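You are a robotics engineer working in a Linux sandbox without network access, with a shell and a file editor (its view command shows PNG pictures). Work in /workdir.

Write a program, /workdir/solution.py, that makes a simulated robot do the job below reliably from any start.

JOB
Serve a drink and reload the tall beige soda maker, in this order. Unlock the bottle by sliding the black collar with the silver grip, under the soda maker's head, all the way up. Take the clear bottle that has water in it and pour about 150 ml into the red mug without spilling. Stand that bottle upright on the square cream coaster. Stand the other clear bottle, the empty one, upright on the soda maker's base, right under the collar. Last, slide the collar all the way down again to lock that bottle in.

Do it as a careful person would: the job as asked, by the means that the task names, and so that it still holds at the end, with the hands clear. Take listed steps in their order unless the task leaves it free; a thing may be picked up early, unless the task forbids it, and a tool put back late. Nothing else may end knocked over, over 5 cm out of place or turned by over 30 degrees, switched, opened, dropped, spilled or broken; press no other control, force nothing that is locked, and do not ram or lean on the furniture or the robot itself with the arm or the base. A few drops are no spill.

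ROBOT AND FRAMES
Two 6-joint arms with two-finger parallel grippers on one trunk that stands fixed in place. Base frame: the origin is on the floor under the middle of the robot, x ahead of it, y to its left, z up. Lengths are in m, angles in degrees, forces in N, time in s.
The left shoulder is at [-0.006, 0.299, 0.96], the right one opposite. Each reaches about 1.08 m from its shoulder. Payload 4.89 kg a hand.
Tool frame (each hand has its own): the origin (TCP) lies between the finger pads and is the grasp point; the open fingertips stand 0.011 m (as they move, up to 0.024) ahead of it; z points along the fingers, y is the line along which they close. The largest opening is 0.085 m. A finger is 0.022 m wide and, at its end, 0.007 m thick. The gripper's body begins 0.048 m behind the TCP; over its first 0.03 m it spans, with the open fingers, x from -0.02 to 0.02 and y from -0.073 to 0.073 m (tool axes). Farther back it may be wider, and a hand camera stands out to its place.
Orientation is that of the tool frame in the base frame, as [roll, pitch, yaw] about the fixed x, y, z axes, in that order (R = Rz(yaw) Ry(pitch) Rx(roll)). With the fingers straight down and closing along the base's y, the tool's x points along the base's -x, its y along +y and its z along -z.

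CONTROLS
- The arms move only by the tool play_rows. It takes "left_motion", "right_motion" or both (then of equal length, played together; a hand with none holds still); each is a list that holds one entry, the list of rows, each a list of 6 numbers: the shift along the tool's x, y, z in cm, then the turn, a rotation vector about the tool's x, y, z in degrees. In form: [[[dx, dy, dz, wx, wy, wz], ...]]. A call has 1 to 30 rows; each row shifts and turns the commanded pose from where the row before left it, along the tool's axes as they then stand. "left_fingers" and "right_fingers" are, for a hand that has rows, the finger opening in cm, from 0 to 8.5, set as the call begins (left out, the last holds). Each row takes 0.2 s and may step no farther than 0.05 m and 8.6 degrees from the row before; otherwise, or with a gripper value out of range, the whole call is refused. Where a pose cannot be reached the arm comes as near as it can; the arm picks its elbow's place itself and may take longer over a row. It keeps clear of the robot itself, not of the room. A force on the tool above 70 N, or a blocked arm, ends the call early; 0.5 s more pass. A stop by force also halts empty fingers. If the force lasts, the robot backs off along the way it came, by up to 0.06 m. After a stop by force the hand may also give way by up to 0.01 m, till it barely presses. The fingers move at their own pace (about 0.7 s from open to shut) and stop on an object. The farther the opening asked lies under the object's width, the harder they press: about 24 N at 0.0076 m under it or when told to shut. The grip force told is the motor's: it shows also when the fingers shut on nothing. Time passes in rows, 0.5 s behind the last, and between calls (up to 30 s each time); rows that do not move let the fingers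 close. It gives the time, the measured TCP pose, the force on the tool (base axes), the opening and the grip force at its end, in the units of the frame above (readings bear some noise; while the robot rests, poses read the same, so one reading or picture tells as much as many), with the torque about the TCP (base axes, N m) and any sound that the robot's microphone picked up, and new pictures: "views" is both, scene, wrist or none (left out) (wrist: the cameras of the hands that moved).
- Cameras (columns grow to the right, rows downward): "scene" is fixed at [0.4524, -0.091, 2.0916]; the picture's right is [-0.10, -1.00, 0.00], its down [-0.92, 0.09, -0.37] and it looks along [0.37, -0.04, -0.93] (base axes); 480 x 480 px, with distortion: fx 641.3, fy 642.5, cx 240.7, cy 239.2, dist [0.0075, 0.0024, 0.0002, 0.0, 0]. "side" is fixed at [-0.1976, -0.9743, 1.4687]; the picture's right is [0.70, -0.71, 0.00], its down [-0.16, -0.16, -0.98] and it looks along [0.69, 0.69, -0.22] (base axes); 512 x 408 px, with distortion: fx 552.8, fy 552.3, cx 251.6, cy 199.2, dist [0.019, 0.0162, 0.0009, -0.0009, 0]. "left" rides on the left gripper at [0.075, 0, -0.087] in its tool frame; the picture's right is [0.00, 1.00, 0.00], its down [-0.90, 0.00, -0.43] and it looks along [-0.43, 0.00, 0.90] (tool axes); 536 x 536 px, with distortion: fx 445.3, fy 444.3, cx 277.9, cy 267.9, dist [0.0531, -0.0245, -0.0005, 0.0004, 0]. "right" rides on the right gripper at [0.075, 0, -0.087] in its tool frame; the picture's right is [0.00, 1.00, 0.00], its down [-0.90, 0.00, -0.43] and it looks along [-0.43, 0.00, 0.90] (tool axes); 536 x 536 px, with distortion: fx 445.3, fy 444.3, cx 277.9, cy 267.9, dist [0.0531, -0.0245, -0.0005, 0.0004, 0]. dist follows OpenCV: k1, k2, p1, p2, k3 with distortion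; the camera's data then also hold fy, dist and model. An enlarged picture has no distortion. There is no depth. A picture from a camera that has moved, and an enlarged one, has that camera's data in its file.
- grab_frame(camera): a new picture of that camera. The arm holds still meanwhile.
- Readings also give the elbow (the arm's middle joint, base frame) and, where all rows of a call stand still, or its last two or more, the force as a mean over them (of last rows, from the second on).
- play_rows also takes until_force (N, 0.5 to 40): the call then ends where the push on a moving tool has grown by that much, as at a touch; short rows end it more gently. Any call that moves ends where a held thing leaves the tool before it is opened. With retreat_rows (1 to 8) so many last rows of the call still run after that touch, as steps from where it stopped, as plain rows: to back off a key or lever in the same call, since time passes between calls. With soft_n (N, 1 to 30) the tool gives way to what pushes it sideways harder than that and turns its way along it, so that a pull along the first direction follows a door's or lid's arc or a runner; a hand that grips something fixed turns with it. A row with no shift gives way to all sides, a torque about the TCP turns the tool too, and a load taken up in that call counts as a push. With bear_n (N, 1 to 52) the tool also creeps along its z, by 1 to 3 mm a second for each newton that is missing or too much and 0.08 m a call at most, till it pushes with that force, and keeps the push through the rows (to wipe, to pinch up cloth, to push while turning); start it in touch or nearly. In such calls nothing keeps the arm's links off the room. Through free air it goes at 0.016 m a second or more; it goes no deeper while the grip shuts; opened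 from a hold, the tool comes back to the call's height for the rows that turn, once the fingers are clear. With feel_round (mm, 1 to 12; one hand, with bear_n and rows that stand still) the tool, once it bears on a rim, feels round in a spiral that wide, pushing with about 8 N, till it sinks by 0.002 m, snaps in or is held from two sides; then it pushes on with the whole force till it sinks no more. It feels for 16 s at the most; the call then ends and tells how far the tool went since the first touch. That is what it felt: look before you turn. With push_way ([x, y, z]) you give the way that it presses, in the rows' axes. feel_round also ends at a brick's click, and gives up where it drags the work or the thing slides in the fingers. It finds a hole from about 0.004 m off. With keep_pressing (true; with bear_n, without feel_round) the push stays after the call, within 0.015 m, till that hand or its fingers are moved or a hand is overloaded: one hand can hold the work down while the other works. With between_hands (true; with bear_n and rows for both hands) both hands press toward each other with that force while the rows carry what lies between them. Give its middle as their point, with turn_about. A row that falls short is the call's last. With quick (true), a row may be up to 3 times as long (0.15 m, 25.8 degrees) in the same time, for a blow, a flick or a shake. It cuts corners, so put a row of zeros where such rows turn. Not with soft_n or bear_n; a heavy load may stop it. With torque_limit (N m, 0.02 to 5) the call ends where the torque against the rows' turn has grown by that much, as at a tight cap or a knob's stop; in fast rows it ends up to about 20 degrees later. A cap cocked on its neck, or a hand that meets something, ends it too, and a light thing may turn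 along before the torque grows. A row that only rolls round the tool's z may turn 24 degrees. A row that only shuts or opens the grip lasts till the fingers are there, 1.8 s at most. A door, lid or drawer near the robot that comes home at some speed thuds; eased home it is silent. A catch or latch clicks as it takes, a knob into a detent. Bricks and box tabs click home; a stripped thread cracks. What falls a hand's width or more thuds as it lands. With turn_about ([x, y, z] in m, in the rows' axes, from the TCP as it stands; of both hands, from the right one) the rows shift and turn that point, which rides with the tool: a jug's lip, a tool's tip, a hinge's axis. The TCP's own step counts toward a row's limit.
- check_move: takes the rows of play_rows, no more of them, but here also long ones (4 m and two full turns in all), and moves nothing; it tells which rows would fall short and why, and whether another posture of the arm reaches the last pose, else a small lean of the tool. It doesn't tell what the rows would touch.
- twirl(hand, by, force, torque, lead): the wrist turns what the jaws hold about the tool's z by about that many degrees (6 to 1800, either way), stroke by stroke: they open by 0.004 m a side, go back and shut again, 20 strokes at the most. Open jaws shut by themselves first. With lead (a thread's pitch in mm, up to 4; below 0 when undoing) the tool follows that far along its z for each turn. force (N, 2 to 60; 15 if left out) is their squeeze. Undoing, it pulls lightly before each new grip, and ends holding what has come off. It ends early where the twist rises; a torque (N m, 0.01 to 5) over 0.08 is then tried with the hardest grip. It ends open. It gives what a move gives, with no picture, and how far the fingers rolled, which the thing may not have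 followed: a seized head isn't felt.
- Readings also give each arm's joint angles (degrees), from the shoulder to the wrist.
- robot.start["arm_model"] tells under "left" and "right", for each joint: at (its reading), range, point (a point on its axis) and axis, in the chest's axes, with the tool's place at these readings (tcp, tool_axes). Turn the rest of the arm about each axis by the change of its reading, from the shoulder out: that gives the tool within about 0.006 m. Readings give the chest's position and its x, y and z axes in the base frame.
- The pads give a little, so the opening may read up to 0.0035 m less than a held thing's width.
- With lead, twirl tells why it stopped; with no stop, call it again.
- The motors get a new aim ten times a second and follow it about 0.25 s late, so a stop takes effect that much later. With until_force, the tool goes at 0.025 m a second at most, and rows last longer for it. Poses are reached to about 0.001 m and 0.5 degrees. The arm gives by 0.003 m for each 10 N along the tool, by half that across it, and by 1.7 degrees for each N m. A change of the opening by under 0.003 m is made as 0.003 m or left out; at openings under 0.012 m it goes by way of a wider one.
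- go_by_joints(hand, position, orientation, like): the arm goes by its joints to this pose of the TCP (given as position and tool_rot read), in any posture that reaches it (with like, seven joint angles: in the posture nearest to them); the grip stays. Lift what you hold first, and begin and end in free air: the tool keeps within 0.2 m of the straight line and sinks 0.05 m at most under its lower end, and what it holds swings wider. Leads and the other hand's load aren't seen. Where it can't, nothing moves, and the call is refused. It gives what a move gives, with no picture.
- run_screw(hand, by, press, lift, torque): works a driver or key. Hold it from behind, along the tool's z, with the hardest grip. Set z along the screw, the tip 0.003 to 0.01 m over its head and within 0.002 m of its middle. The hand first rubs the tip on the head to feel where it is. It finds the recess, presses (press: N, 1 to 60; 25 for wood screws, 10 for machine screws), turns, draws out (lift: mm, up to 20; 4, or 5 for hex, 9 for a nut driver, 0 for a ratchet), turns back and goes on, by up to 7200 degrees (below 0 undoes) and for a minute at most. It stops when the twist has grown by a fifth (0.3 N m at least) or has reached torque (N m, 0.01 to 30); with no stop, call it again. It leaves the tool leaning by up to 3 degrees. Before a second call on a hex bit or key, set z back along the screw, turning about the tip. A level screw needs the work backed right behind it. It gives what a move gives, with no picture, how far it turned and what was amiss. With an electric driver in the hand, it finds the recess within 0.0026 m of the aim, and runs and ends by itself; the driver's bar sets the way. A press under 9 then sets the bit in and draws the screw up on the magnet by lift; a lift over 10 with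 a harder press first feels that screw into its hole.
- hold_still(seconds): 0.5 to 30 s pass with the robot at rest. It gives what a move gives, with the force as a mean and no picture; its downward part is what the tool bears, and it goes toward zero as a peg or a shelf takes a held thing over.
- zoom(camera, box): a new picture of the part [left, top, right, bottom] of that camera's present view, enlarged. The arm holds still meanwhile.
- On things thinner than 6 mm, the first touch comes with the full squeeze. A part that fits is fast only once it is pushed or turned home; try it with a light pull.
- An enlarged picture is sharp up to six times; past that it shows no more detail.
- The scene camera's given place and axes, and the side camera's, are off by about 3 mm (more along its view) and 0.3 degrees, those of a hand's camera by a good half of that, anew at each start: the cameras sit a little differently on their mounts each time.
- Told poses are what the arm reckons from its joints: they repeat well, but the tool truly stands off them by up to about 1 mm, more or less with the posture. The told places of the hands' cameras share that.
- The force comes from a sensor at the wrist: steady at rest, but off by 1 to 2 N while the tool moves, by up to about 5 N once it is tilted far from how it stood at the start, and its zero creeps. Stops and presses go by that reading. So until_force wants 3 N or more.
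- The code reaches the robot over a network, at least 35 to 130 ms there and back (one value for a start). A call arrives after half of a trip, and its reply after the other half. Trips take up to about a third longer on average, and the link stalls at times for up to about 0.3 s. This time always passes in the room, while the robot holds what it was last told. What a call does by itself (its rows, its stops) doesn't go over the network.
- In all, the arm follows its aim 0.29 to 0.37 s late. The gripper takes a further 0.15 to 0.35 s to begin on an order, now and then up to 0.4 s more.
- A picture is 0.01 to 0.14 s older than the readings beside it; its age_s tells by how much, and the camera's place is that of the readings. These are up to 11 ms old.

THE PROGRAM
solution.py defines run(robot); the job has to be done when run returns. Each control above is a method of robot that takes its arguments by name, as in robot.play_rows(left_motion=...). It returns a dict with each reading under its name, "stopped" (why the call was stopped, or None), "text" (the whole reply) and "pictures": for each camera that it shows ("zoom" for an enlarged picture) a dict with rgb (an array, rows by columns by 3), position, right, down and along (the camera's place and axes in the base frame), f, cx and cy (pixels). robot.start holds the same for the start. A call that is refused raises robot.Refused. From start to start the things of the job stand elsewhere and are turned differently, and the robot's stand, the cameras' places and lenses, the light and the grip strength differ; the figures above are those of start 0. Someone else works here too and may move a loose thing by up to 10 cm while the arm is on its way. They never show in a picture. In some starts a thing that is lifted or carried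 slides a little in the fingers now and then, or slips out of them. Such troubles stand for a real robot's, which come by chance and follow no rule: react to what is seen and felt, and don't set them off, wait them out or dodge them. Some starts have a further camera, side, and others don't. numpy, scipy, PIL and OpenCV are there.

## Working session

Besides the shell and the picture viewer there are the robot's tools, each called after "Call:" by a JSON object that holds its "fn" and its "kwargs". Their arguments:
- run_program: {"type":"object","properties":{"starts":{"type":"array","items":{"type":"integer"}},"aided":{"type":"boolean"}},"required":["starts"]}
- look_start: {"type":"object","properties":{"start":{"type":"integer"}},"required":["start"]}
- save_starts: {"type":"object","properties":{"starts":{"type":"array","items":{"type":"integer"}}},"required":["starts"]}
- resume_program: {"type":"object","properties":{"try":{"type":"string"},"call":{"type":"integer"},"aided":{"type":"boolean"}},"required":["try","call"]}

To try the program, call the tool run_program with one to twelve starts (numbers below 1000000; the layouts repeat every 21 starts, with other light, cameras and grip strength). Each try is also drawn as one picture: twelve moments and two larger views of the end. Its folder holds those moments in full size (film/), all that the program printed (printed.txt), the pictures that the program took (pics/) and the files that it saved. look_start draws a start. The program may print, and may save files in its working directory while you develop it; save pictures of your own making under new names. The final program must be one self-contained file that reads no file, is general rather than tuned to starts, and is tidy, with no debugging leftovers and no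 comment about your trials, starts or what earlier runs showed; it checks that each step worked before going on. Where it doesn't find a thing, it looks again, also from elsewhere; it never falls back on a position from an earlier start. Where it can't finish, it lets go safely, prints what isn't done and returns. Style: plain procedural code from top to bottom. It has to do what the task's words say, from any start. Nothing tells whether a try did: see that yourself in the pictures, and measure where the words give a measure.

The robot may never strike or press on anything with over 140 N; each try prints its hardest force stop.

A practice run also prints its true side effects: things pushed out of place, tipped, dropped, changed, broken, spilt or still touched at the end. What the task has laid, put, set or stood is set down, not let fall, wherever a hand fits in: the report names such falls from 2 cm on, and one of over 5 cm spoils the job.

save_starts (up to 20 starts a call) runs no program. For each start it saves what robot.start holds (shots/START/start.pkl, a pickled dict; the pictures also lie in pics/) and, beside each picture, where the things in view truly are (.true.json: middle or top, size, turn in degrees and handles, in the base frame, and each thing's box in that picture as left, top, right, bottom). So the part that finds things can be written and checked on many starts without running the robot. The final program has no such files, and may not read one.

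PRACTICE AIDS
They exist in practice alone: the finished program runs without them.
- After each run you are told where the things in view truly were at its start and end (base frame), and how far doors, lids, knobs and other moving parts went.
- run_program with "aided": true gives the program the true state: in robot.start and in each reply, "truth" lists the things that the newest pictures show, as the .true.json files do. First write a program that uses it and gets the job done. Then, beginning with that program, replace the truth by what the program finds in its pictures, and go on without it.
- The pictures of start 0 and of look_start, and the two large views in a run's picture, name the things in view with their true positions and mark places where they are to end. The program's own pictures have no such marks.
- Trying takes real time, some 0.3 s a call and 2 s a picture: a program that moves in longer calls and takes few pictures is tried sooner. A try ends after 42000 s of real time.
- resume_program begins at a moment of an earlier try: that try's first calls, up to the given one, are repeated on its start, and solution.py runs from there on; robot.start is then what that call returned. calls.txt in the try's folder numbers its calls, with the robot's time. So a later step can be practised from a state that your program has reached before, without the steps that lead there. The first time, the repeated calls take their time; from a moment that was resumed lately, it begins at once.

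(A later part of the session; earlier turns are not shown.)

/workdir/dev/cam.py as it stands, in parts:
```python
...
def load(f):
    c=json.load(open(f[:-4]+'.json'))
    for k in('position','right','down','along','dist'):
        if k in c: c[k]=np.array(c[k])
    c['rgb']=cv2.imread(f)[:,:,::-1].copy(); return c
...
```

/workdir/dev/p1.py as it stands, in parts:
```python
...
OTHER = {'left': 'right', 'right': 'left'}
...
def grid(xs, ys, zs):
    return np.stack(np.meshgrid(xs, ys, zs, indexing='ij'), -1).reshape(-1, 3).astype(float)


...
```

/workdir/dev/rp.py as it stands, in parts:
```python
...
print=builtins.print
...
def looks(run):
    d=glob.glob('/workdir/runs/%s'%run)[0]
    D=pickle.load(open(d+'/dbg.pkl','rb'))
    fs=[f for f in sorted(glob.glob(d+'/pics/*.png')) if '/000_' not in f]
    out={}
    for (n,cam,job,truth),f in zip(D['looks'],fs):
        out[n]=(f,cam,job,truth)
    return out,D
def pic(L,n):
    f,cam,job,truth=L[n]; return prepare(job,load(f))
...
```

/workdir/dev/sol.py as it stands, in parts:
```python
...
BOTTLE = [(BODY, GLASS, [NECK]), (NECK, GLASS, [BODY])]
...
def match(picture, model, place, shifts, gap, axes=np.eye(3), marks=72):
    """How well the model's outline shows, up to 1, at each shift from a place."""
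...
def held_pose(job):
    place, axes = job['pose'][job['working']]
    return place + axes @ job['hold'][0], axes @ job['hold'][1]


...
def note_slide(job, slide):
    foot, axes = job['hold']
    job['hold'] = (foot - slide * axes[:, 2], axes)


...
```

Call:
{"fn": "run_program", "kwargs": {"starts": [318,320,321,322,323,324,326,327,328,329,334,335]}}

```text
start 318: the program ran to its end; ended at 338 s after 184 calls; force stops 0; side effects: none; picture: runs/024_start318/film.png
truly, at the start (base frame, m): bottle collar middle [1.018, 0.07, 1.159], slid to 0.046 (shut 0.0, open 0.046); soda bottle middle [1.035, 0.07, 1.031], turned 0.0 degrees; mug middle [0.802, -0.242, 0.942], turned 99.0 degrees; transfer coaster middle [0.723, 0.13, 0.902], turned 57.0 degrees; soda bottle middle [0.896, -0.035, 1.011], turned -92.0 degrees; soda maker seat top [1.035, 0.07, 0.921], turned -90.0 degrees
truly, at the end (base frame, m): bottle collar middle [1.018, 0.07, 1.159], slid to 0.046 (shut 0.0, open 0.046); soda bottle middle [0.725, 0.131, 1.016], turned 23.0 degrees; mug middle [0.802, -0.242, 0.942], turned 99.0 degrees; transfer coaster middle [0.723, 0.13, 0.902], turned 57.0 degrees; soda bottle middle [1.035, 0.07, 1.031], turned -167.0 degrees; soda maker seat top [1.035, 0.07, 0.921], turned -90.0 degrees
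truly, parts that move: bottle collar slides from 0 (shut) to 46 (open) mm: 46 at the start, -0 to 46 on the way, 46 at the end; soda maker gas key slides from 0 (shut) to 8 (open) mm: -0 at the start, -0 to -0 on the way, -0 at the end; citrus press lever turns from 0 (shut) to 60 (open) degrees: -0 at the start, -0 to -0 on the way, -0 at the end; coffee mill crank turns from 0 (shut) to 360 (open) degrees: -0 at the start, -0 to -0 on the way, -0 at the end; baking counter first fourth drawer slides from 0 (shut) to 432 (open) mm: 0 at the start, 0 to 0 on the way, 0 at the end; milk frother key slides from 0 (shut) to 3 (open) mm: -0 at the start, -0 to -0 on the way, -0 at the end
   !! JUMP full    #118 score 0.82 [0.31 0.08 0.28] [0.722 0.129 0.905] [0.734 0.133 0.905] [0.734 0.133]
Done: about 148 ml served, and the soda maker is reloaded.
calls 184 looks 65 t 337.6 cpu 37

start 320: the program ran to its end; ended at 321 s after 190 calls; force stops 0; side effects: none; picture: runs/024_start320/film.png
truly, at the start (base frame, m): bottle collar middle [0.924, 0.07, 1.159], slid to 0.046 (shut 0.0, open 0.046); soda bottle middle [0.941, 0.07, 1.031], turned 0.0 degrees; mug middle [0.762, -0.303, 0.942], turned 67.0 degrees; transfer coaster middle [0.665, 0.128, 0.902], turned -3.0 degrees; soda bottle middle [0.897, -0.073, 1.011], turned -115.0 degrees; soda maker seat top [0.941, 0.07, 0.921], turned -90.0 degrees
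truly, at the end (base frame, m): bottle collar middle [0.924, 0.07, 1.159], slid to 0.046 (shut 0.0, open 0.046); soda bottle middle [0.666, 0.125, 1.016], turned 6.0 degrees; mug middle [0.762, -0.303, 0.942], turned 67.0 degrees; transfer coaster middle [0.665, 0.128, 0.902], turned -3.0 degrees; soda bottle middle [0.942, 0.068, 1.031], turned -89.0 degrees; soda maker seat top [0.941, 0.07, 0.921], turned -90.0 degrees
truly, parts that move: bottle collar slides from 0 (shut) to 46 (open) mm: 46 at the start, -0 to 46 on the way, 46 at the end; soda maker gas key slides from 0 (shut) to 8 (open) mm: -0 at the start, -0 to -0 on the way, -0 at the end; citrus press lever turns from 0 (shut) to 60 (open) degrees: -0 at the start, -0 to -0 on the way, -0 at the end; baking counter first fourth drawer slides from 0 (shut) to 432 (open) mm: 0 at the start, 0 to 0 on the way, 0 at the end; coffee mill crank turns from 0 (shut) to 360 (open) degrees: -0 at the start, -0 to -0 on the way, -0 at the end; baking counter first third drawer slides from 0 (shut) to 432 (open) mm: 0 at the start, 0 to 0 on the way, 0 at the end; milk frother key slides from 0 (shut) to 3 (open) mm: -0 at the start, -0 to -0 on the way, -0 at the end
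Done: about 153 ml served, and the soda maker is reloaded.
calls 190 looks 64 t 320.9 cpu 33

start 321: the program ran to its end; ended at 328 s after 198 calls; force stops 0; side effects: none; picture: runs/024_start321/film.png
truly, at the start (base frame, m): bottle collar middle [0.968, 0.097, 1.159], slid to 0.046 (shut 0.0, open 0.046); soda bottle middle [0.985, 0.097, 1.031], turned 0.0 degrees; mug middle [0.764, -0.028, 0.942], turned -150.0 degrees; transfer coaster middle [0.703, 0.142, 0.902], turned 111.0 degrees; soda bottle middle [0.93, -0.114, 1.011], turned 86.0 degrees; soda maker seat top [0.985, 0.097, 0.921], turned -90.0 degrees
truly, at the end (base frame, m): bottle collar middle [0.969, 0.097, 1.159], slid to 0.046 (shut 0.0, open 0.046); soda bottle middle [0.707, 0.141, 1.016], turned 6.0 degrees; mug middle [0.764, -0.028, 0.942], turned -150.0 degrees; transfer coaster middle [0.703, 0.142, 0.902], turned 111.0 degrees; soda bottle middle [0.985, 0.097, 1.031], turned 101.0 degrees; soda maker seat top [0.985, 0.097, 0.921], turned -90.0 degrees
truly, parts that move: bottle collar slides from 0 (shut) to 46 (open) mm: 46 at the start, -0 to 46 on the way, 46 at the end; soda maker gas key slides from 0 (shut) to 8 (open) mm: -0 at the start, -0 to -0 on the way, -0 at the end; coffee mill crank turns from 0 (shut) to 360 (open) degrees: -0 at the start, -0 to -0 on the way, -0 at the end; citrus press lever turns from 0 (shut) to 60 (open) degrees: -0 at the start, -0 to -0 on the way, -0 at the end; baking counter first fourth drawer slides from 0 (shut) to 432 (open) mm: 0 at the start, 0 to 0 on the way, 0 at the end
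   !! JUMP full    #138 score 0.76 [0.42 0.06 0.13] [0.704 0.14  0.905] [0.717 0.144 0.905] [0.717 0.144]
Done: about 168 ml served, and the soda maker is reloaded.
calls 198 looks 71 t 328.3 cpu 36

start 322: the program ran to its end; ended at 311 s after 178 calls; force stops 0; side effects: none; picture: runs/024_start322/film.png
truly, at the start (base frame, m): bottle collar middle [0.968, 0.012, 1.159], slid to 0.046 (shut 0.0, open 0.046); soda bottle middle [0.985, 0.012, 1.031], turned 0.0 degrees; mug middle [0.684, -0.072, 0.942], turned 146.0 degrees; transfer coaster middle [0.785, 0.093, 0.902], turned 89.0 degrees; soda bottle middle [0.859, -0.062, 1.011], turned 90.0 degrees; soda maker seat top [0.985, 0.012, 0.921], turned -90.0 degrees
truly, at the end (base frame, m): bottle collar middle [0.968, 0.012, 1.159], slid to 0.046 (shut 0.0, open 0.046); soda bottle middle [0.786, 0.092, 1.016], turned 36.0 degrees; mug middle [0.684, -0.072, 0.942], turned 147.0 degrees; transfer coaster middle [0.785, 0.093, 0.902], turned 89.0 degrees; soda bottle middle [0.985, 0.011, 1.031], turned 59.0 degrees; soda maker seat top [0.985, 0.012, 0.921], turned -90.0 degrees
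truly, parts that move: bottle collar slides from 0 (shut) to 46 (open) mm: 46 at the start, -0 to 46 on the way, 46 at the end; soda maker gas key slides from 0 (shut) to 8 (open) mm: -0 at the start, -0 to -0 on the way, -0 at the end; citrus press lever turns from 0 (shut) to 60 (open) degrees: -0 at the start, -0 to -0 on the way, -0 at the end; baking counter first fourth drawer slides from 0 (shut) to 432 (open) mm: 0 at the start, 0 to 0 on the way, 0 at the end; coffee mill crank turns from 0 (shut) to 360 (open) degrees: -0 at the start, -0 to -0 on the way, -0 at the end; baking counter first third drawer slides from 0 (shut) to 432 (open) mm: 0 at the start, 0 to 0 on the way, 0 at the end
Done: about 160 ml served, and the soda maker is reloaded.
calls 178 looks 65 t 311.0 cpu 35

start 323: the program ran to its end; ended at 284 s after 171 calls; force stops 0; side effects: none; picture: runs/024_start323/film.png
truly, at the start (base frame, m): bottle collar middle [0.926, 0.02, 1.159], slid to 0.046 (shut 0.0, open 0.046); soda bottle middle [0.943, 0.02, 1.031], turned 0.0 degrees; mug middle [0.736, -0.314, 0.942], turned 35.0 degrees; transfer coaster middle [0.74, 0.072, 0.902], turned -119.0 degrees; soda bottle middle [0.902, -0.147, 1.011], turned 27.0 degrees; soda maker seat top [0.943, 0.02, 0.921], turned -90.0 degrees
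truly, at the end (base frame, m): bottle collar middle [0.926, 0.02, 1.159], slid to 0.046 (shut 0.0, open 0.046); soda bottle middle [0.741, 0.07, 1.016], turned -8.0 degrees; mug middle [0.736, -0.314, 0.942], turned 35.0 degrees; transfer coaster middle [0.74, 0.072, 0.902], turned -119.0 degrees; soda bottle middle [0.944, 0.02, 1.031], turned 57.0 degrees; soda maker seat top [0.943, 0.02, 0.921], turned -90.0 degrees
truly, parts that move: bottle collar slides from 0 (shut) to 46 (open) mm: 46 at the start, -0 to 46 on the way, 46 at the end; soda maker gas key slides from 0 (shut) to 8 (open) mm: -0 at the start, -0 to -0 on the way, -0 at the end; citrus press lever turns from 0 (shut) to 60 (open) degrees: -0 at the start, -0 to -0 on the way, -0 at the end; baking counter first fourth drawer slides from 0 (shut) to 432 (open) mm: 0 at the start, 0 to 0 on the way, 0 at the end; coffee mill crank turns from 0 (shut) to 360 (open) degrees: -0 at the start, -0 to -0 on the way, -0 at the end; baking counter first third drawer slides from 0 (shut) to 432 (open) mm: 0 at the start, 0 to 0 on the way, 0 at the end
Done: about 163 ml served, and the soda maker is reloaded.
calls 171 looks 65 t 284.4 cpu 35

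start 324: the program ran to its end; ended at 341 s after 183 calls; force stops 0; side effects: none; picture: runs/024_start324/film.png
truly, at the start (base frame, m): bottle collar middle [0.968, -0.029, 1.159], slid to 0.046 (shut 0.0, open 0.046); soda bottle middle [0.985, -0.029, 1.031], turned 0.0 degrees; mug middle [0.74, -0.17, 0.942], turned -81.0 degrees; transfer coaster middle [0.782, 0.121, 0.902], turned -84.0 degrees; soda bottle middle [0.862, -0.127, 1.011], turned 90.0 degrees; soda maker seat top [0.985, -0.029, 0.921], turned -90.0 degrees
truly, at the end (base frame, m): bottle collar middle [0.968, -0.029, 1.159], slid to 0.046 (shut 0.0, open 0.046); soda bottle middle [0.784, 0.12, 1.016], turned 30.0 degrees; mug middle [0.74, -0.17, 0.942], turned -81.0 degrees; transfer coaster middle [0.782, 0.121, 0.902], turned -84.0 degrees; soda bottle middle [0.986, -0.031, 1.031], turned 22.0 degrees; soda maker seat top [0.985, -0.029, 0.921], turned -90.0 degrees
truly, parts that move: bottle collar slides from 0 (shut) to 46 (open) mm: 46 at the start, -0 to 46 on the way, 46 at the end; citrus press lever turns from 0 (shut) to 60 (open) degrees: -0 at the start, -0 to -0 on the way, -0 at the end; soda maker gas key slides from 0 (shut) to 8 (open) mm: -0 at the start, -0 to -0 on the way, -0 at the end; baking counter first fourth drawer slides from 0 (shut) to 432 (open) mm: 0 at the start, 0 to 0 on the way, 0 at the end; baking counter first third drawer slides from 0 (shut) to 432 (open) mm: 0 at the start, 0 to 0 on the way, 0 at the end; coffee mill crank turns from 0 (shut) to 360 (open) degrees: -0 at the start, -0 to -0 on the way, -0 at the end
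Done: about 158 ml served, and the soda maker is reloaded.
calls 183 looks 64 t 340.7 cpu 32

start 326: the program ran to its end; ended at 322 s after 182 calls; force stops 0; side effects: none; picture: runs/024_start326/film.png
truly, at the start (base frame, m): bottle collar middle [0.968, 0.15, 1.159], slid to 0.046 (shut 0.0, open 0.046); soda bottle middle [0.985, 0.15, 1.031], turned 0.0 degrees; mug middle [0.833, -0.064, 0.942], turned -3.0 degrees; transfer coaster middle [0.705, 0.104, 0.902], turned -161.0 degrees; soda bottle middle [1.027, -0.018, 1.011], turned -20.0 degrees; soda maker seat top [0.985, 0.15, 0.921], turned -90.0 degrees
truly, at the end (base frame, m): bottle collar middle [0.968, 0.15, 1.159], slid to 0.046 (shut 0.0, open 0.046); soda bottle middle [0.71, 0.102, 1.016], turned 0.0 degrees; mug middle [0.833, -0.064, 0.942], turned -3.0 degrees; transfer coaster middle [0.705, 0.104, 0.902], turned -161.0 degrees; soda bottle middle [0.986, 0.151, 1.031], turned 3.0 degrees; soda maker seat top [0.985, 0.15, 0.921], turned -90.0 degrees
truly, parts that move: bottle collar slides from 0 (shut) to 46 (open) mm: 46 at the start, -0 to 46 on the way, 46 at the end; soda maker gas key slides from 0 (shut) to 8 (open) mm: -0 at the start, -0 to -0 on the way, -0 at the end; citrus press lever turns from 0 (shut) to 60 (open) degrees: -0 at the start, -0 to -0 on the way, -0 at the end; coffee mill crank turns from 0 (shut) to 360 (open) degrees: -0 at the start, -0 to -0 on the way, -0 at the end; baking counter first fourth drawer slides from 0 (shut) to 432 (open) mm: 0 at the start, 0 to 0 on the way, 0 at the end; baking counter first third drawer slides from 0 (shut) to 432 (open) mm: 0 at the start, 0 to 0 on the way, 0 at the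 end; milk frother key slides from 0 (shut) to 3 (open) mm: -0 at the start, -0 to -0 on the way, -0 at the end
Done: about 158 ml served, and the soda maker is reloaded.
calls 182 looks 62 t 321.9 cpu 33

start 327: the program ran to its end; ended at 392 s after 224 calls; force stops 0; side effects: none; picture: runs/024_start327/film.png
truly, at the start (base frame, m): bottle collar middle [0.971, 0.02, 1.159], slid to 0.046 (shut 0.0, open 0.046); soda bottle middle [0.988, 0.02, 1.031], turned 0.0 degrees; mug middle [0.79, -0.261, 0.942], turned -153.0 degrees; transfer coaster middle [0.717, 0.144, 0.902], turned -169.0 degrees; soda bottle middle [0.855, -0.056, 1.011], turned 78.0 degrees; soda maker seat top [0.988, 0.02, 0.921], turned -90.0 degrees
truly, at the end (base frame, m): bottle collar middle [0.971, 0.02, 1.159], slid to 0.046 (shut 0.0, open 0.046); soda bottle middle [0.718, 0.143, 1.016], turned 39.0 degrees; mug middle [0.79, -0.261, 0.942], turned -153.0 degrees; transfer coaster middle [0.717, 0.144, 0.902], turned -169.0 degrees; soda bottle middle [0.987, 0.02, 1.031], turned 85.0 degrees; soda maker seat top [0.988, 0.02, 0.921], turned -90.0 degrees
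truly, parts that move: bottle collar slides from 0 (shut) to 46 (open) mm: 46 at the start, -0 to 46 on the way, 46 at the end; soda maker gas key slides from 0 (shut) to 8 (open) mm: -0 at the start, -0 to -0 on the way, -0 at the end; citrus press lever turns from 0 (shut) to 60 (open) degrees: -0 at the start, -0 to -0 on the way, -0 at the end; baking counter first fourth drawer slides from 0 (shut) to 432 (open) mm: 0 at the start, 0 to 0 on the way, 0 at the end; coffee mill crank turns from 0 (shut) to 360 (open) degrees: -0 at the start, -0 to -0 on the way, -0 at the end; baking counter first third drawer slides from 0 (shut) to 432 (open) mm: 0 at the start, 0 to 0 on the way, 0 at the end
Done: about 152 ml served, and the soda maker is reloaded.
calls 224 looks 80 t 391.4 cpu 42

start 328: the program ran to its end; ended at 252 s after 147 calls; force stops 0; side effects: soda bottle is still touched; picture: runs/024_start328/film.png
truly, at the start (base frame, m): bottle collar middle [0.968, 0.105, 1.159], slid to 0.046 (shut 0.0, open 0.046); soda bottle middle [0.985, 0.105, 1.031], turned 0.0 degrees; mug middle [0.757, -0.296, 0.942], turned -66.0 degrees; transfer coaster middle [0.816, 0.142, 0.902], turned 52.0 degrees; soda bottle middle [0.906, -0.107, 1.011], turned 71.0 degrees; soda maker seat top [0.985, 0.105, 0.921], turned -90.0 degrees
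truly, at the end (base frame, m): bottle collar middle [0.968, 0.105, 1.205], slid to 0.0002 (shut 0.0, open 0.046); soda bottle middle [0.817, 0.141, 1.016], turned -1.0 degrees; mug middle [0.757, -0.296, 0.942], turned -66.0 degrees; transfer coaster middle [0.816, 0.142, 0.902], turned 52.0 degrees; soda bottle middle [0.691, -0.061, 1.101], turned 91.0 degrees; soda maker seat top [0.985, 0.105, 0.921], turned -90.0 degrees; citrus press lever middle [1.012, -0.25, 1.208], turned to -0.0 degrees (shut 0.0, open 60.0); glass middle [1.005, -0.25, 0.958], turned 0.0 degrees; baking counter first fourth drawer middle [0.845, -0.025, 0.736], slid to 0.0 (shut 0.0, open 0.432); soda maker gas key middle [1.0, 0.105, 1.304], slid to -0.0 (shut 0.0, open 0.008); soda maker middle [1.03, 0.105, 1.1], turned -90.0 degrees; citrus press middle [1.005, -0.25, 1.022], turned -90.0 degrees; orange half middle [0.93, -0.375, 0.919], turned 0.0 degrees
truly, parts that move: bottle collar slides from 0 (shut) to 46 (open) mm: 46 at the start, -0 to 46 on the way, 0.2 at the end; soda maker gas key slides from 0 (shut) to 8 (open) mm: -0 at the start, -0 to -0 on the way, -0 at the end; citrus press lever turns from 0 (shut) to 60 (open) degrees: -0 at the start, -0 to -0 on the way, -0 at the end; coffee mill crank turns from 0 (shut) to 360 (open) degrees: -0 at the start, -0 to -0 on the way, -0 at the end; baking counter first fourth drawer slides from 0 (shut) to 432 (open) mm: 0 at the start, 0 to 0 on the way, 0 at the end
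Trouble: the empty bottle found no ground.
   !! set down 0.0799 [ 0.    0.   -0.02] True
Trouble: the empty bottle found no ground.
   !! set down 0.0799 [ 0.     0.    -0.019] True
Trouble: the empty bottle found no ground.
   !! set down 0.0799 [ 0.    0.   -0.02] True
Trouble: the empty bottle found no ground.
Not done: stand the empty bottle under the collar; lock it in; clear the hands.
calls 147 looks 46 t 252.2 cpu 27

start 329: the program ran to its end; ended at 360 s after 197 calls; force stops 0; side effects: none; picture: runs/024_start329/film.png
truly, at the start (base frame, m): bottle collar middle [0.968, 0.159, 1.159], slid to 0.046 (shut 0.0, open 0.046); soda bottle middle [0.985, 0.159, 1.031], turned 0.0 degrees; mug middle [0.676, -0.178, 0.942], turned 156.0 degrees; transfer coaster middle [0.702, 0.072, 0.902], turned 136.0 degrees; soda bottle middle [0.849, 0.057, 1.011], turned -38.0 degrees; soda maker seat top [0.985, 0.159, 0.921], turned -90.0 degrees
truly, at the end (base frame, m): bottle collar middle [0.968, 0.159, 1.159], slid to 0.046 (shut 0.0, open 0.046); soda bottle middle [0.704, 0.073, 1.016], turned 30.0 degrees; mug middle [0.676, -0.178, 0.942], turned 156.0 degrees; transfer coaster middle [0.702, 0.072, 0.902], turned 136.0 degrees; soda bottle middle [0.986, 0.159, 1.031], turned 33.0 degrees; soda maker seat top [0.985, 0.159, 0.921], turned -90.0 degrees
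truly, parts that move: bottle collar slides from 0 (shut) to 46 (open) mm: 46 at the start, -0 to 46 on the way, 46 at the end; soda maker gas key slides from 0 (shut) to 8 (open) mm: -0 at the start, -0 to -0 on the way, -0 at the end; citrus press lever turns from 0 (shut) to 60 (open) degrees: -0 at the start, -0 to -0 on the way, -0 at the end; coffee mill crank turns from 0 (shut) to 360 (open) degrees: -0 at the start, -0 to -0 on the way, -0 at the end; baking counter first fourth drawer slides from 0 (shut) to 432 (open) mm: 0 at the start, 0 to 0 on the way, 0 at the end; baking counter first third drawer slides from 0 (shut) to 432 (open) mm: 0 at the start, 0 to 0 on the way, 0 at the end
Done: about 165 ml served, and the soda maker is reloaded.
calls 197 looks 69 t 359.6 cpu 36

start 334: the program ran to its end; ended at 357 s after 198 calls; force stops 0; side effects: none; picture: runs/024_start334/film.png
truly, at the start (base frame, m): bottle collar middle [0.968, 0.007, 1.159], slid to 0.046 (shut 0.0, open 0.046); soda bottle middle [0.985, 0.007, 1.031], turned 0.0 degrees; mug middle [0.789, -0.284, 0.942], turned 154.0 degrees; transfer coaster middle [0.841, 0.069, 0.902], turned 4.0 degrees; soda bottle middle [0.985, -0.118, 1.011], turned 0.0 degrees; soda maker seat top [0.985, 0.007, 0.921], turned -90.0 degrees
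truly, at the end (base frame, m): bottle collar middle [0.968, 0.007, 1.159], slid to 0.046 (shut 0.0, open 0.046); soda bottle middle [0.84, 0.068, 1.016], turned 22.0 degrees; mug middle [0.789, -0.284, 0.942], turned 154.0 degrees; transfer coaster middle [0.841, 0.069, 0.902], turned 4.0 degrees; soda bottle middle [0.987, 0.007, 1.031], turned 63.0 degrees; soda maker seat top [0.985, 0.007, 0.921], turned -90.0 degrees
truly, parts that move: bottle collar slides from 0 (shut) to 46 (open) mm: 46 at the start, -0 to 46 on the way, 46 at the end; citrus press lever turns from 0 (shut) to 60 (open) degrees: -0 at the start, -0 to -0 on the way, -0 at the end; soda maker gas key slides from 0 (shut) to 8 (open) mm: -0 at the start, -0 to -0 on the way, -0 at the end; baking counter first fourth drawer slides from 0 (shut) to 432 (open) mm: 0 at the start, 0 to 0 on the way, 0 at the end; coffee mill crank turns from 0 (shut) to 360 (open) degrees: -0 at the start, -0 to -0 on the way, -0 at the end; baking counter first third drawer slides from 0 (shut) to 432 (open) mm: 0 at the start, 0 to 0 on the way, 0 at the end; milk frother key slides from 0 (shut) to 3 (open) mm: -0 at the start, -0 to -0 on the way, -0 at the end
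Done: about 157 ml served, and the soda maker is reloaded.
calls 198 looks 68 t 357.0 cpu 31

start 335: the program ran to its end; ended at 280 s after 161 calls; force stops 0; side effects: none; picture: runs/024_start335/film.png
truly, at the start (base frame, m): bottle collar middle [0.913, 0.02, 1.159], slid to 0.046 (shut 0.0, open 0.046); soda bottle middle [0.93, 0.02, 1.031], turned 0.0 degrees; mug middle [0.761, -0.442, 0.942], turned -40.0 degrees; transfer coaster middle [0.68, -0.089, 0.902], turned -71.0 degrees; soda bottle middle [0.865, -0.11, 1.011], turned -19.0 degrees; soda maker seat top [0.93, 0.02, 0.921], turned -90.0 degrees
truly, at the end (base frame, m): bottle collar middle [0.913, 0.02, 1.159], slid to 0.046 (shut 0.0, open 0.046); soda bottle middle [0.681, -0.088, 1.016], turned 6.0 degrees; mug middle [0.761, -0.441, 0.942], turned -39.0 degrees; transfer coaster middle [0.68, -0.089, 0.902], turned -71.0 degrees; soda bottle middle [0.928, 0.02, 1.031], turned 25.0 degrees; soda maker seat top [0.93, 0.02, 0.921], turned -90.0 degrees
truly, parts that move: bottle collar slides from 0 (shut) to 46 (open) mm: 46 at the start, -0 to 46 on the way, 46 at the end; soda maker gas key slides from 0 (shut) to 8 (open) mm: -0 at the start, -0 to -0 on the way, -0 at the end; citrus press lever turns from 0 (shut) to 60 (open) degrees: -0 at the start, -0 to -0 on the way, -0 at the end; baking counter first fourth drawer slides from 0 (shut) to 432 (open) mm: 0 at the start, 0 to 0 on the way, 0 at the end; coffee mill crank turns from 0 (shut) to 360 (open) degrees: -0 at the start, -0 to -0 on the way, -0 at the end; baking counter first third drawer slides from 0 (shut) to 432 (open) mm: 0 at the start, 0 to 0 on the way, 0 at the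 end; milk frother key slides from 0 (shut) to 3 (open) mm: -0 at the start, -0 to -0 on the way, -0 at the end
Done: about 166 ml served, and the soda maker is reloaded.
calls 161 looks 58 t 280.4 cpu 31
```

```bash
cd /workdir; tail -48 runs/024_start328/log.txt | cut -c1-150
```

```text
   water 342 score 0.28 #76
   POURED 133 felt 117
pour -7.5 1
   mug     #80 score 1.18 [0.00 0.60 0.43] n 5 [ 0.751 -0.283] handle 292.5 None 
   brink mug 1.29 0 #85
   tilt 84.4 -> 87.5 wanted 17 155.7 723.7512742099898
   log [(1.1, 725.8), (2.1, 721.7)] missing 3
   water 328 score 0.25 #90
   POURED 147 felt 14
stand full coaster 0.0
   coaster #95 score 1.31 [0.00 0.71 0.45] n 4 [0.818 0.14 ] 
   water 322 score 0.24 #96
   hold #96 slide 1.2 height 112 w 0.0759
   touch stopped in row 22  foot -2.4 [0.4, -3.9, -5.7]
   water 312 score 0.28 #100
   POURED by touch 163
   full    #105 score 1.32 [0.38 0.62 0.17] n 3 [0.82  0.141] 
take empty ('right', -1) 3 -22.5 None
   empty   #111 score 0.69 [-0.05 0.34 0.26] n 4 [ 0.908 -0.11 ] 
   hold #118 slide 56.0 height 171 w 0.0799
stand empty None 0.0
   maker   #123 score 1.45 [0.75 0.00 0.56] n 6 [0.988 0.105] 
   hold #126 slide 54.0 height 225 w 0.0799
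   touch  foot -20.8 [0.3, -0.4, -3.1]
   touch  foot -19.7 [0.3, -0.2, -2.9]
   touch  foot -20.1 [-0.3, -0.9, -3.2]
   touch  foot -20.4 [-0.2, -0.5, -2.4]
Trouble: the empty bottle found no ground.
   !! set down 0.0799 [ 0.    0.   -0.02] True
   touch  foot -19.8 [-0.2, -0.9, -3.5]
   touch  foot -19.9 [-0.2, -0.7, -3.5]
   touch  foot -20.3 [0.0, -1.0, -3.4]
   touch  foot -19.2 [0.3, -0.5, -3.1]
Trouble: the empty bottle found no ground.
   !! set down 0.0799 [ 0.     0.    -0.019] True
   touch  foot -20.1 [0.6, -0.4, -3.3]
   touch  foot -20.3 [0.4, -1.2, -3.1]
   touch  foot -19.7 [0.4, -1.3, -2.9]
   touch  foot -19.9 [-0.2, -0.8, -3.3]
Trouble: the empty bottle found no ground.
   !! set down 0.0799 [ 0.    0.   -0.02] True
   touch  foot -20.2 [-0.2, -0.4, -2.9]
   touch  foot -20.4 [0.1, -0.2, -2.8]
   touch  foot -19.9 [-0.5, -0.4, -3.2]
   touch  foot -20.4 [-0.3, -1.2, -3.1]
Trouble: the empty bottle found no ground.
Not done: stand the empty bottle under the collar; lock it in; clear the hands.
calls 147 looks 46 t 252.2 cpu 27
```

View /workdir/runs/024_start328/film.png

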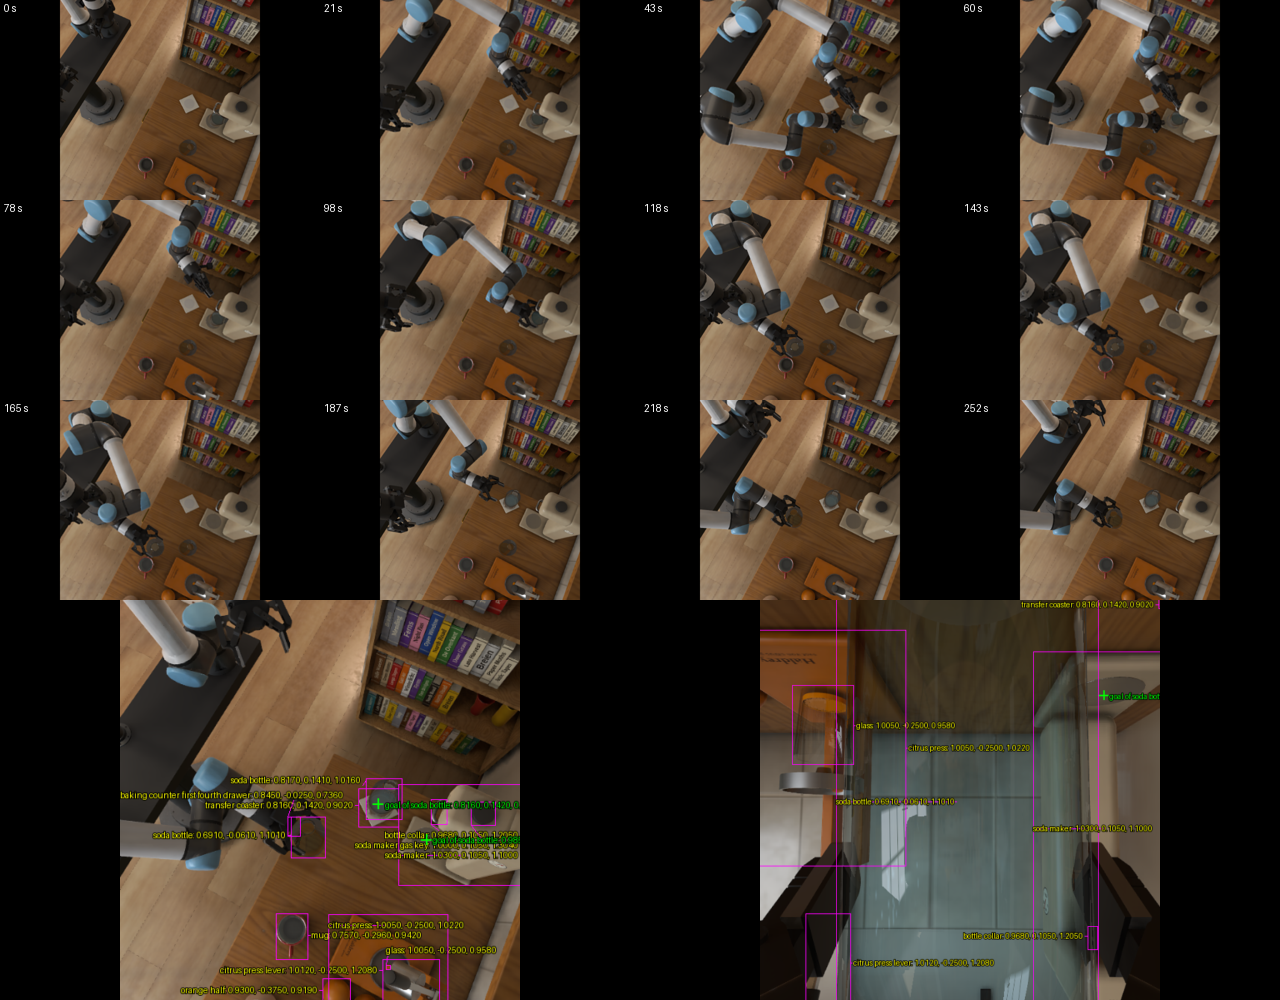

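```bash
cd /workdir/dev; python rp.py 024_start328 117 118 125 126; cat > t41.py <<'E'
from rp import *
def fits(job,pictures):
    foot, axes = held_pose(job)
    tests = [((-5.0, 0.0, 0.0), 0.0), ((-9.0, 4.5, 4.5), 0.005)]
    model = [(part, tests, covers) for part, _, covers in BOTTLE]
    depths, slides = np.arange(-0.004, 0.0061, 0.002), np.arange(-0.006, 0.0601, 0.002)
    shifts = grid(depths, np.arange(-0.003, 0.0031, 0.0015), -slides) @ axes.T
    out=[]
    for hand, picture in zip(OTHER, pictures):
        weight, gap = (1.0, 0.0008) if hand == job['working'] else (0.5, 0.002)
        scores = match(picture, model, foot, shifts, gap, axes, 160)
        out.append((scores.reshape(len(depths), -1, len(slides)).max(1)-1000*depths[:,None]**2).max(0))
    return out
if __name__=='__main__':
    L,D=looks('024_start328')
    for n in (118,126):
        for o in fits(L[n][2],[pic(L,n-1),pic(L,n)]): print(n,(100*o).astype(int))
E
python t41.py
```

```text
118 [ -2  -2  -3  -7 -11 -12 -11 -10 -11 -12 -12 -15 -18 -17 -12  -6  -3  -1  -1  -3  -6  -4  -3  -2   0   1   2   3   3   2   3   3   2   2]
118 [8 9 8 8 8 8 8 8 8 8 8 8 9 8 7 7 7 6 6 6 5 5 5 4 4 4 4 4 5 4 5 7 6 6]
126 [-14 -12 -12 -12 -13 -16 -14  -9  -5  -2   0   0   0   0  -1  -3  -6  -8 -10 -12 -11 -11  -9  -8  -7  -6  -7  -6  -4  -2  -2  -2  -1  -2]
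126 [ 5  4  4  4  3  2  2  0  1  1  1  0  0  0  0 -1  0  0 -1  0  1  0  1  0  1  1  2  2  2  2  2  0 -3 -1]
```

View /workdir/dev/g.png

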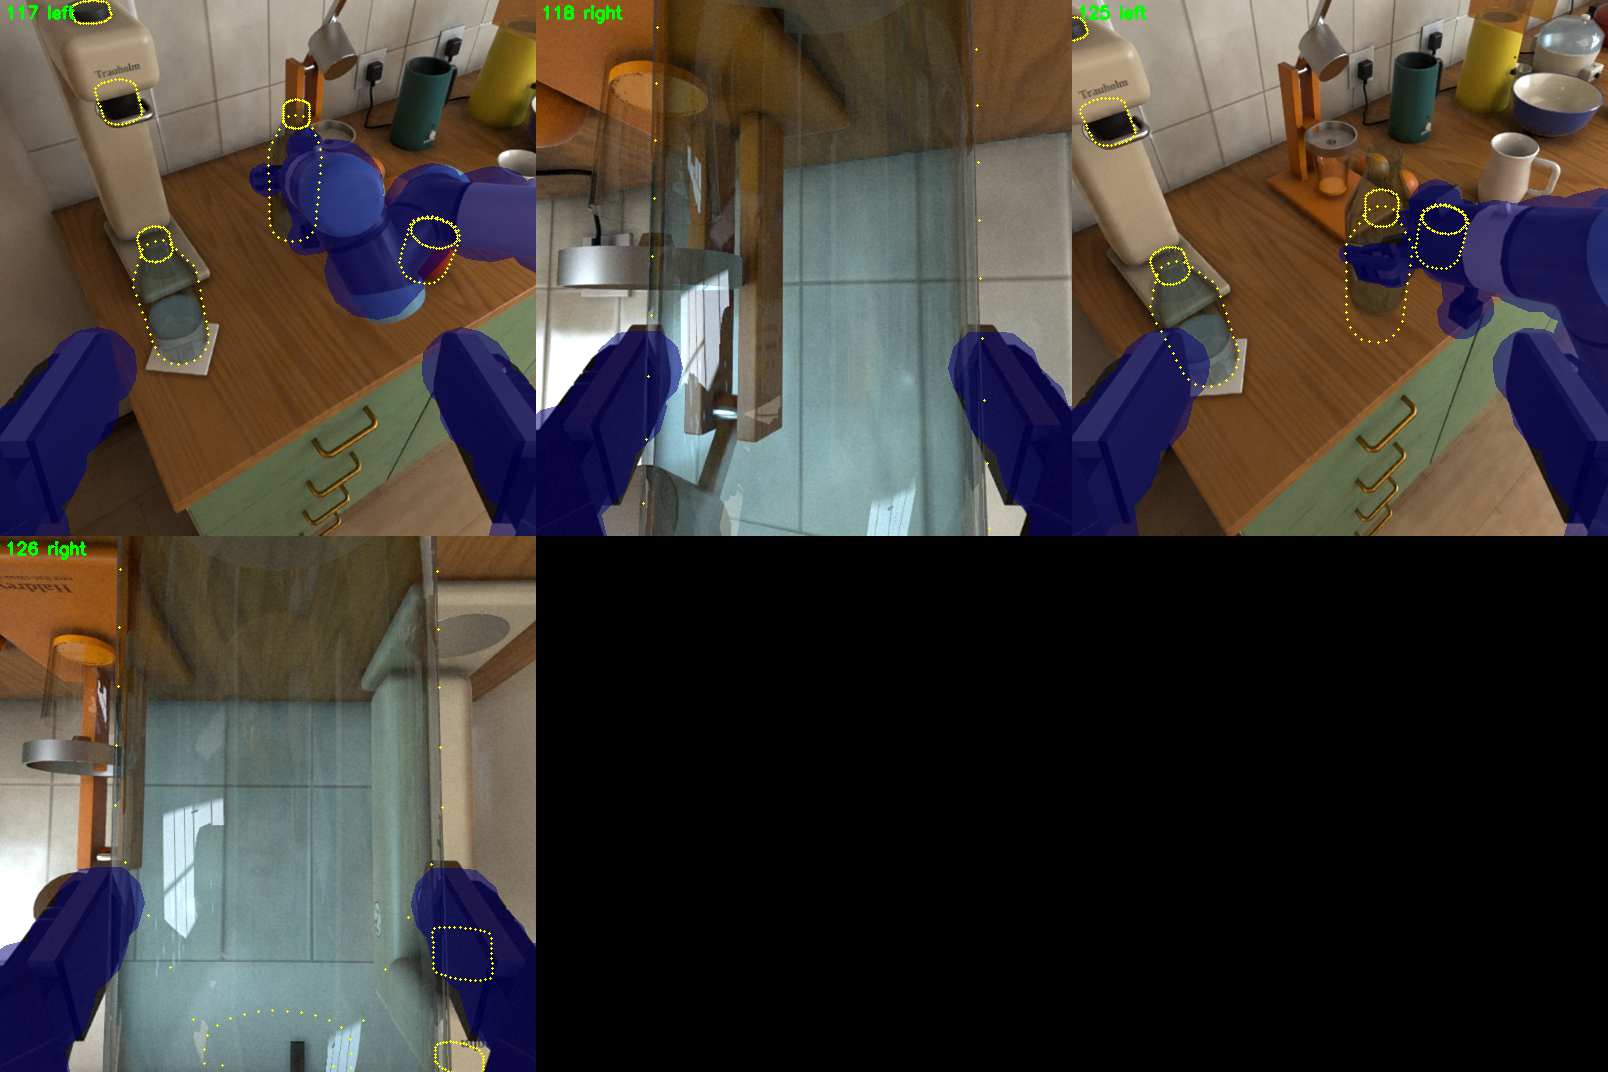

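```bash
cd /workdir/dev; cat > t42.py <<'E'
from t41 import *
out=[]
for d in sorted(glob.glob('/workdir/runs/01[678]_*')+glob.glob('/workdir/runs/02[234]*'))[int(sys.argv[1])::2]:
    run=d.split('/')[-1]
    try: L,D=looks(run)
    except Exception: continue
    T=open(d+'/log.txt').read()
    for m in re.finditer(r'hold #(\d+) slide (\S+) height (\S+) w (\S+)(?: left \[(.*)\])?',T):
        n=int(m.group(1))
        if n not in L or n-1 not in L or (L[n-1][1],L[n][1])!=('left','right'): continue
        job=dict(L[n][2]);sl=float(m.group(2))
        true=None if m.group(5) is None else (sl if sl>7 else 0)-float(m.group(5).split(',')[2])
        ps=[pic(L,n-1),pic(L,n)]
        res=[]
        for fake in (0,0.02):
            j=dict(job);note_slide(j,-fake)
            a,b=fits(j,ps);w=(1,.5) if job['working']=='left' else (.5,1)
            f=w[0]*a+w[1]*b;res.append((2*f.argmax()-6,f.max(),f.max()-f[1:6].max()))
        out.append((run,n,job['held'],job['grip'],true,res))
pickle.dump(out,open('sl%s.pkl'%sys.argv[1],'wb'))
E
(python t42.py 0 & python t42.py 1; wait); python - <<'E'
import pickle,numpy as np
O=pickle.load(open('/workdir/dev/sl0.pkl','rb'))+pickle.load(open('/workdir/dev/sl1.pkl','rb'))
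print(len(O))
print('real, reported>7 or true>5')
for o in O:
    if o[5][0][0]>7 or (o[4] or 0)>5: print(o[:4],o[4] and round(o[4]),np.round(o[5][0],2))
A=np.array([o[5][1] for o in O]);t=np.array([o[4] or 0 for o in O])
ok=abs(A[:,0]-20-t)<7
print('fake 20: ok',ok.mean(),'gain pct',np.percentile(A[ok,2],[5,10,25,50,75]).round(2),'score',np.percentile(A[ok,1],[5,10,25,50,75]).round(2))
print('wrong',np.round(A[~ok],2).tolist())
E
```

```text
81
real, reported>7 or true>5
('024_start328', 118, 'empty', 10) None [5.6e+01 9.0e-02 1.0e-02]
('024_start328', 126, 'empty', 10) None [5.4e+01 1.0e-02 3.0e-02]
('017_start13', 195, 'empty', 9) 57 [54.    0.09  0.12]
('017_start13', 207, 'empty', 9) 34 [5.4e+01 2.0e-02 6.0e-02]
('018_start102', 136, 'empty', 7) 60 [56.    0.33  0.4 ]
('024_start327', 173, 'empty', 10) None [8.  0.2 0. ]
fake 20: ok 0.9382716049382716 gain pct [0.06 0.08 0.13 0.17 0.24] score [0.14 0.18 0.23 0.31 0.35]
wrong [[4.0, 0.05, 0.0], [40.0, 0.01, 0.04], [40.0, 0.01, 0.05], [-2.0, -0.07, 0.0], [10.0, 0.32, 0.03]]
```

```bash
cd /workdir; for d in runs/024_*; do echo -n "${d:14} "; grep -e POURED -e "brink" -e "wanted" -e "water" -e touch $d/log.txt | sed -e 's/ score.*//; s/#[0-9]*//; s/tilt.*wanted \([0-9]*\).*/want \1/; s/touch.*foot \([-0-9.]*\).*/foot \1/; s/water /w/; s/brink mug/b/; s/POURED/P/' | tr -s ' ' | tr '\n' ';' | cut -c1-330; echo; done; grep -h "neck offset" runs/024*/log.txt | cut -c16-34 | tr '\n' ';'; grep -h "collar height" runs/024*/log.txt | cut -c17-32 | tr '\n' ';'; grep -c "NOT FOUND" runs/024*/log.txt | cut -c15- | tr '\n' ' '
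```

```text
318  w443; w443; w443; b 1.43 5 ; want 120; w345; P 97 felt 107; b 1.52 0 ; want 53; w300; P 143 felt 43; b 1.53 0 ; want 7; w295; P 148 felt 17; w288; foot -1.5; w294; P by touch 148; foot 0.9;

320  w443; w445; w438; b 1.10 0 ; want 120; w322; P 120 felt 116; b 1.13 0 ; want 30; w285; P 157 felt 30; w286; foot 1.6; w290; P by touch 153; foot -0.3;

321  w468; w461; w470; b 1.10 5 ; want 120; w361; P 107 felt 111; b 1.08 5 ; want 43; w325; P 143 felt 37; b 1.26 5 ; want 7; w311; P 157 felt 12; w309; foot -1.3; w299; P by touch 168; foot 0.3;

322  w477; w474; w463; b 1.55 0 ; want 120; w380; P 96 felt 117; b 1.58 0 ; want 54; w335; P 141 felt 57; b 1.58 0 ; want 9; w321; P 155 felt 23; w318; foot 0.1; w317; P by touch 160; foot 0.7;

323  w540; w545; w538; b 0.97 0 ; want 120; w445; P 95 felt 100; b 0.97 0 ; want 55; w397; P 144 felt 49; b 0.91 0 ; want 6; w381; P 159 felt 9; w381; foot 0.1; w377; P by touch 163; foot 0.2;

324  w513; w511; w511; b 1.28 0 ; want 120; w390; P 123 felt 112; b 1.34 0 ; want 27; w359; P 153 felt 26; w365; foot -0.3; w355; P by touch 158; foot 1.0;

326  w434; w436; w431; b 1.37 5 ; want 120; w336; P 97 felt 100; b 1.36 5 ; want 53; w280; P 154 felt 54; w270; foot -2.3; w275; P by touch 158; foot 0.0; foot 0.1;

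327  w411; w411; w413; foot 1.0; w415; P by touch -4; w413; w413; w413; b 1.04 5 ; want 124; w265; P 143 felt 130; b 0.98 5 ; want 7; w257; P 152 felt 13; w252; foot -0.5; w257; P by touch 152; foot -7.3;

328  w474; w470; w474; b 1.25 0 ; want 120; w342; P 133 felt 117; b 1.29 0 ; want 17; w328; P 147 felt 14; w322; foot -2.4; w312; P by touch 163; foot -20.8; foot -19.7; foot -20.1; foot -20.4; foot -19.8; foot -19.9; foot -20.3; foot -19.2; foot -20.1; foot -20.3; foot -19.7; foot -19.9; foot -20.2; foot -20.4; foot -19.9; foot -20

329  w558; w560; w556; b 1.29 0 ; want 120; w444; P 114 felt 105; b 1.33 0 ; want 36; w414; P 144 felt 37; b 1.38 0 ; want 6; w400; P 158 felt 17; w398; foot -1.2; w393; P by touch 165; foot 1.0; foot -0.5;

334  w497; w497; w492; b 1.58 7 ; want 120; w383; P 114 felt 114; b 1.60 7 ; want 36; w352; P 145 felt 38; w350; foot -1.9; w340; P by touch 157; foot 0.5; foot -0.8;

335  w413; w418; w402; b 1.03 0 ; want 120; w274; P 139 felt 124; b 0.97 0 ; want 11; w254; P 159 felt 20; w252; foot -2.4; w247; P by touch 166; foot 0.4;

[-0.1 -0.1  0. ] tr;[-3.   1.5  0. ] tr;[-0.1 -0.1  0. ] tr;[-0.1  0.7  0. ] tr;[-1.4  0.3  0. ] tr;[-0.2  2.3  0. ] tr;[ 4.1 -0.5  0. ] tr;[-1.3 -0.2  0. ] tr;[1.1 0.1 0. ] true ;[-3.1  2.4  0. ] tr;[-1.   0.4  0. ] tr;[1.9 3.  0. ] true ;[-0.9 -0.3  0. ] tr;[ 1.  -0.2  0. ] tr; 46.0 seen 45.0 ; 0.0 seen 0.0 No; 46.0 seen 46.0 ; 0.0 seen 1.0 No; 46.0 seen 46.0 ; 0.0 seen 2.0 No; 46.0 seen 46.0 ; 0.0 seen 2.0 No; 46.0 seen 46.0 ; 0.0 seen 2.0 No; 46.0 seen 46.0 ; 0.0 seen 2.0 No; 46.0 seen 45.0 ; 0.0 seen 0.0 No; 46.0 seen 46.0 ; 0.0 seen 1.0 No; 46.0 seen 45.0 ; 46.0 seen 45.0 ; 0.0 seen 0.0 No; 46.0 seen 45.0 ; 0.0 seen 0.0 No; 46.0 seen 46.0 ; 0.0 seen 0.0 No;318/log.txt:0 320/log.txt:2 321/log.txt:2 322/log.txt:0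 323/log.txt:0 324/log.txt:2 326/log.txt:0 327/log.txt:3 328/log.txt:0 329/log.txt:0 334/log.txt:0 335/log.txt:0 
```

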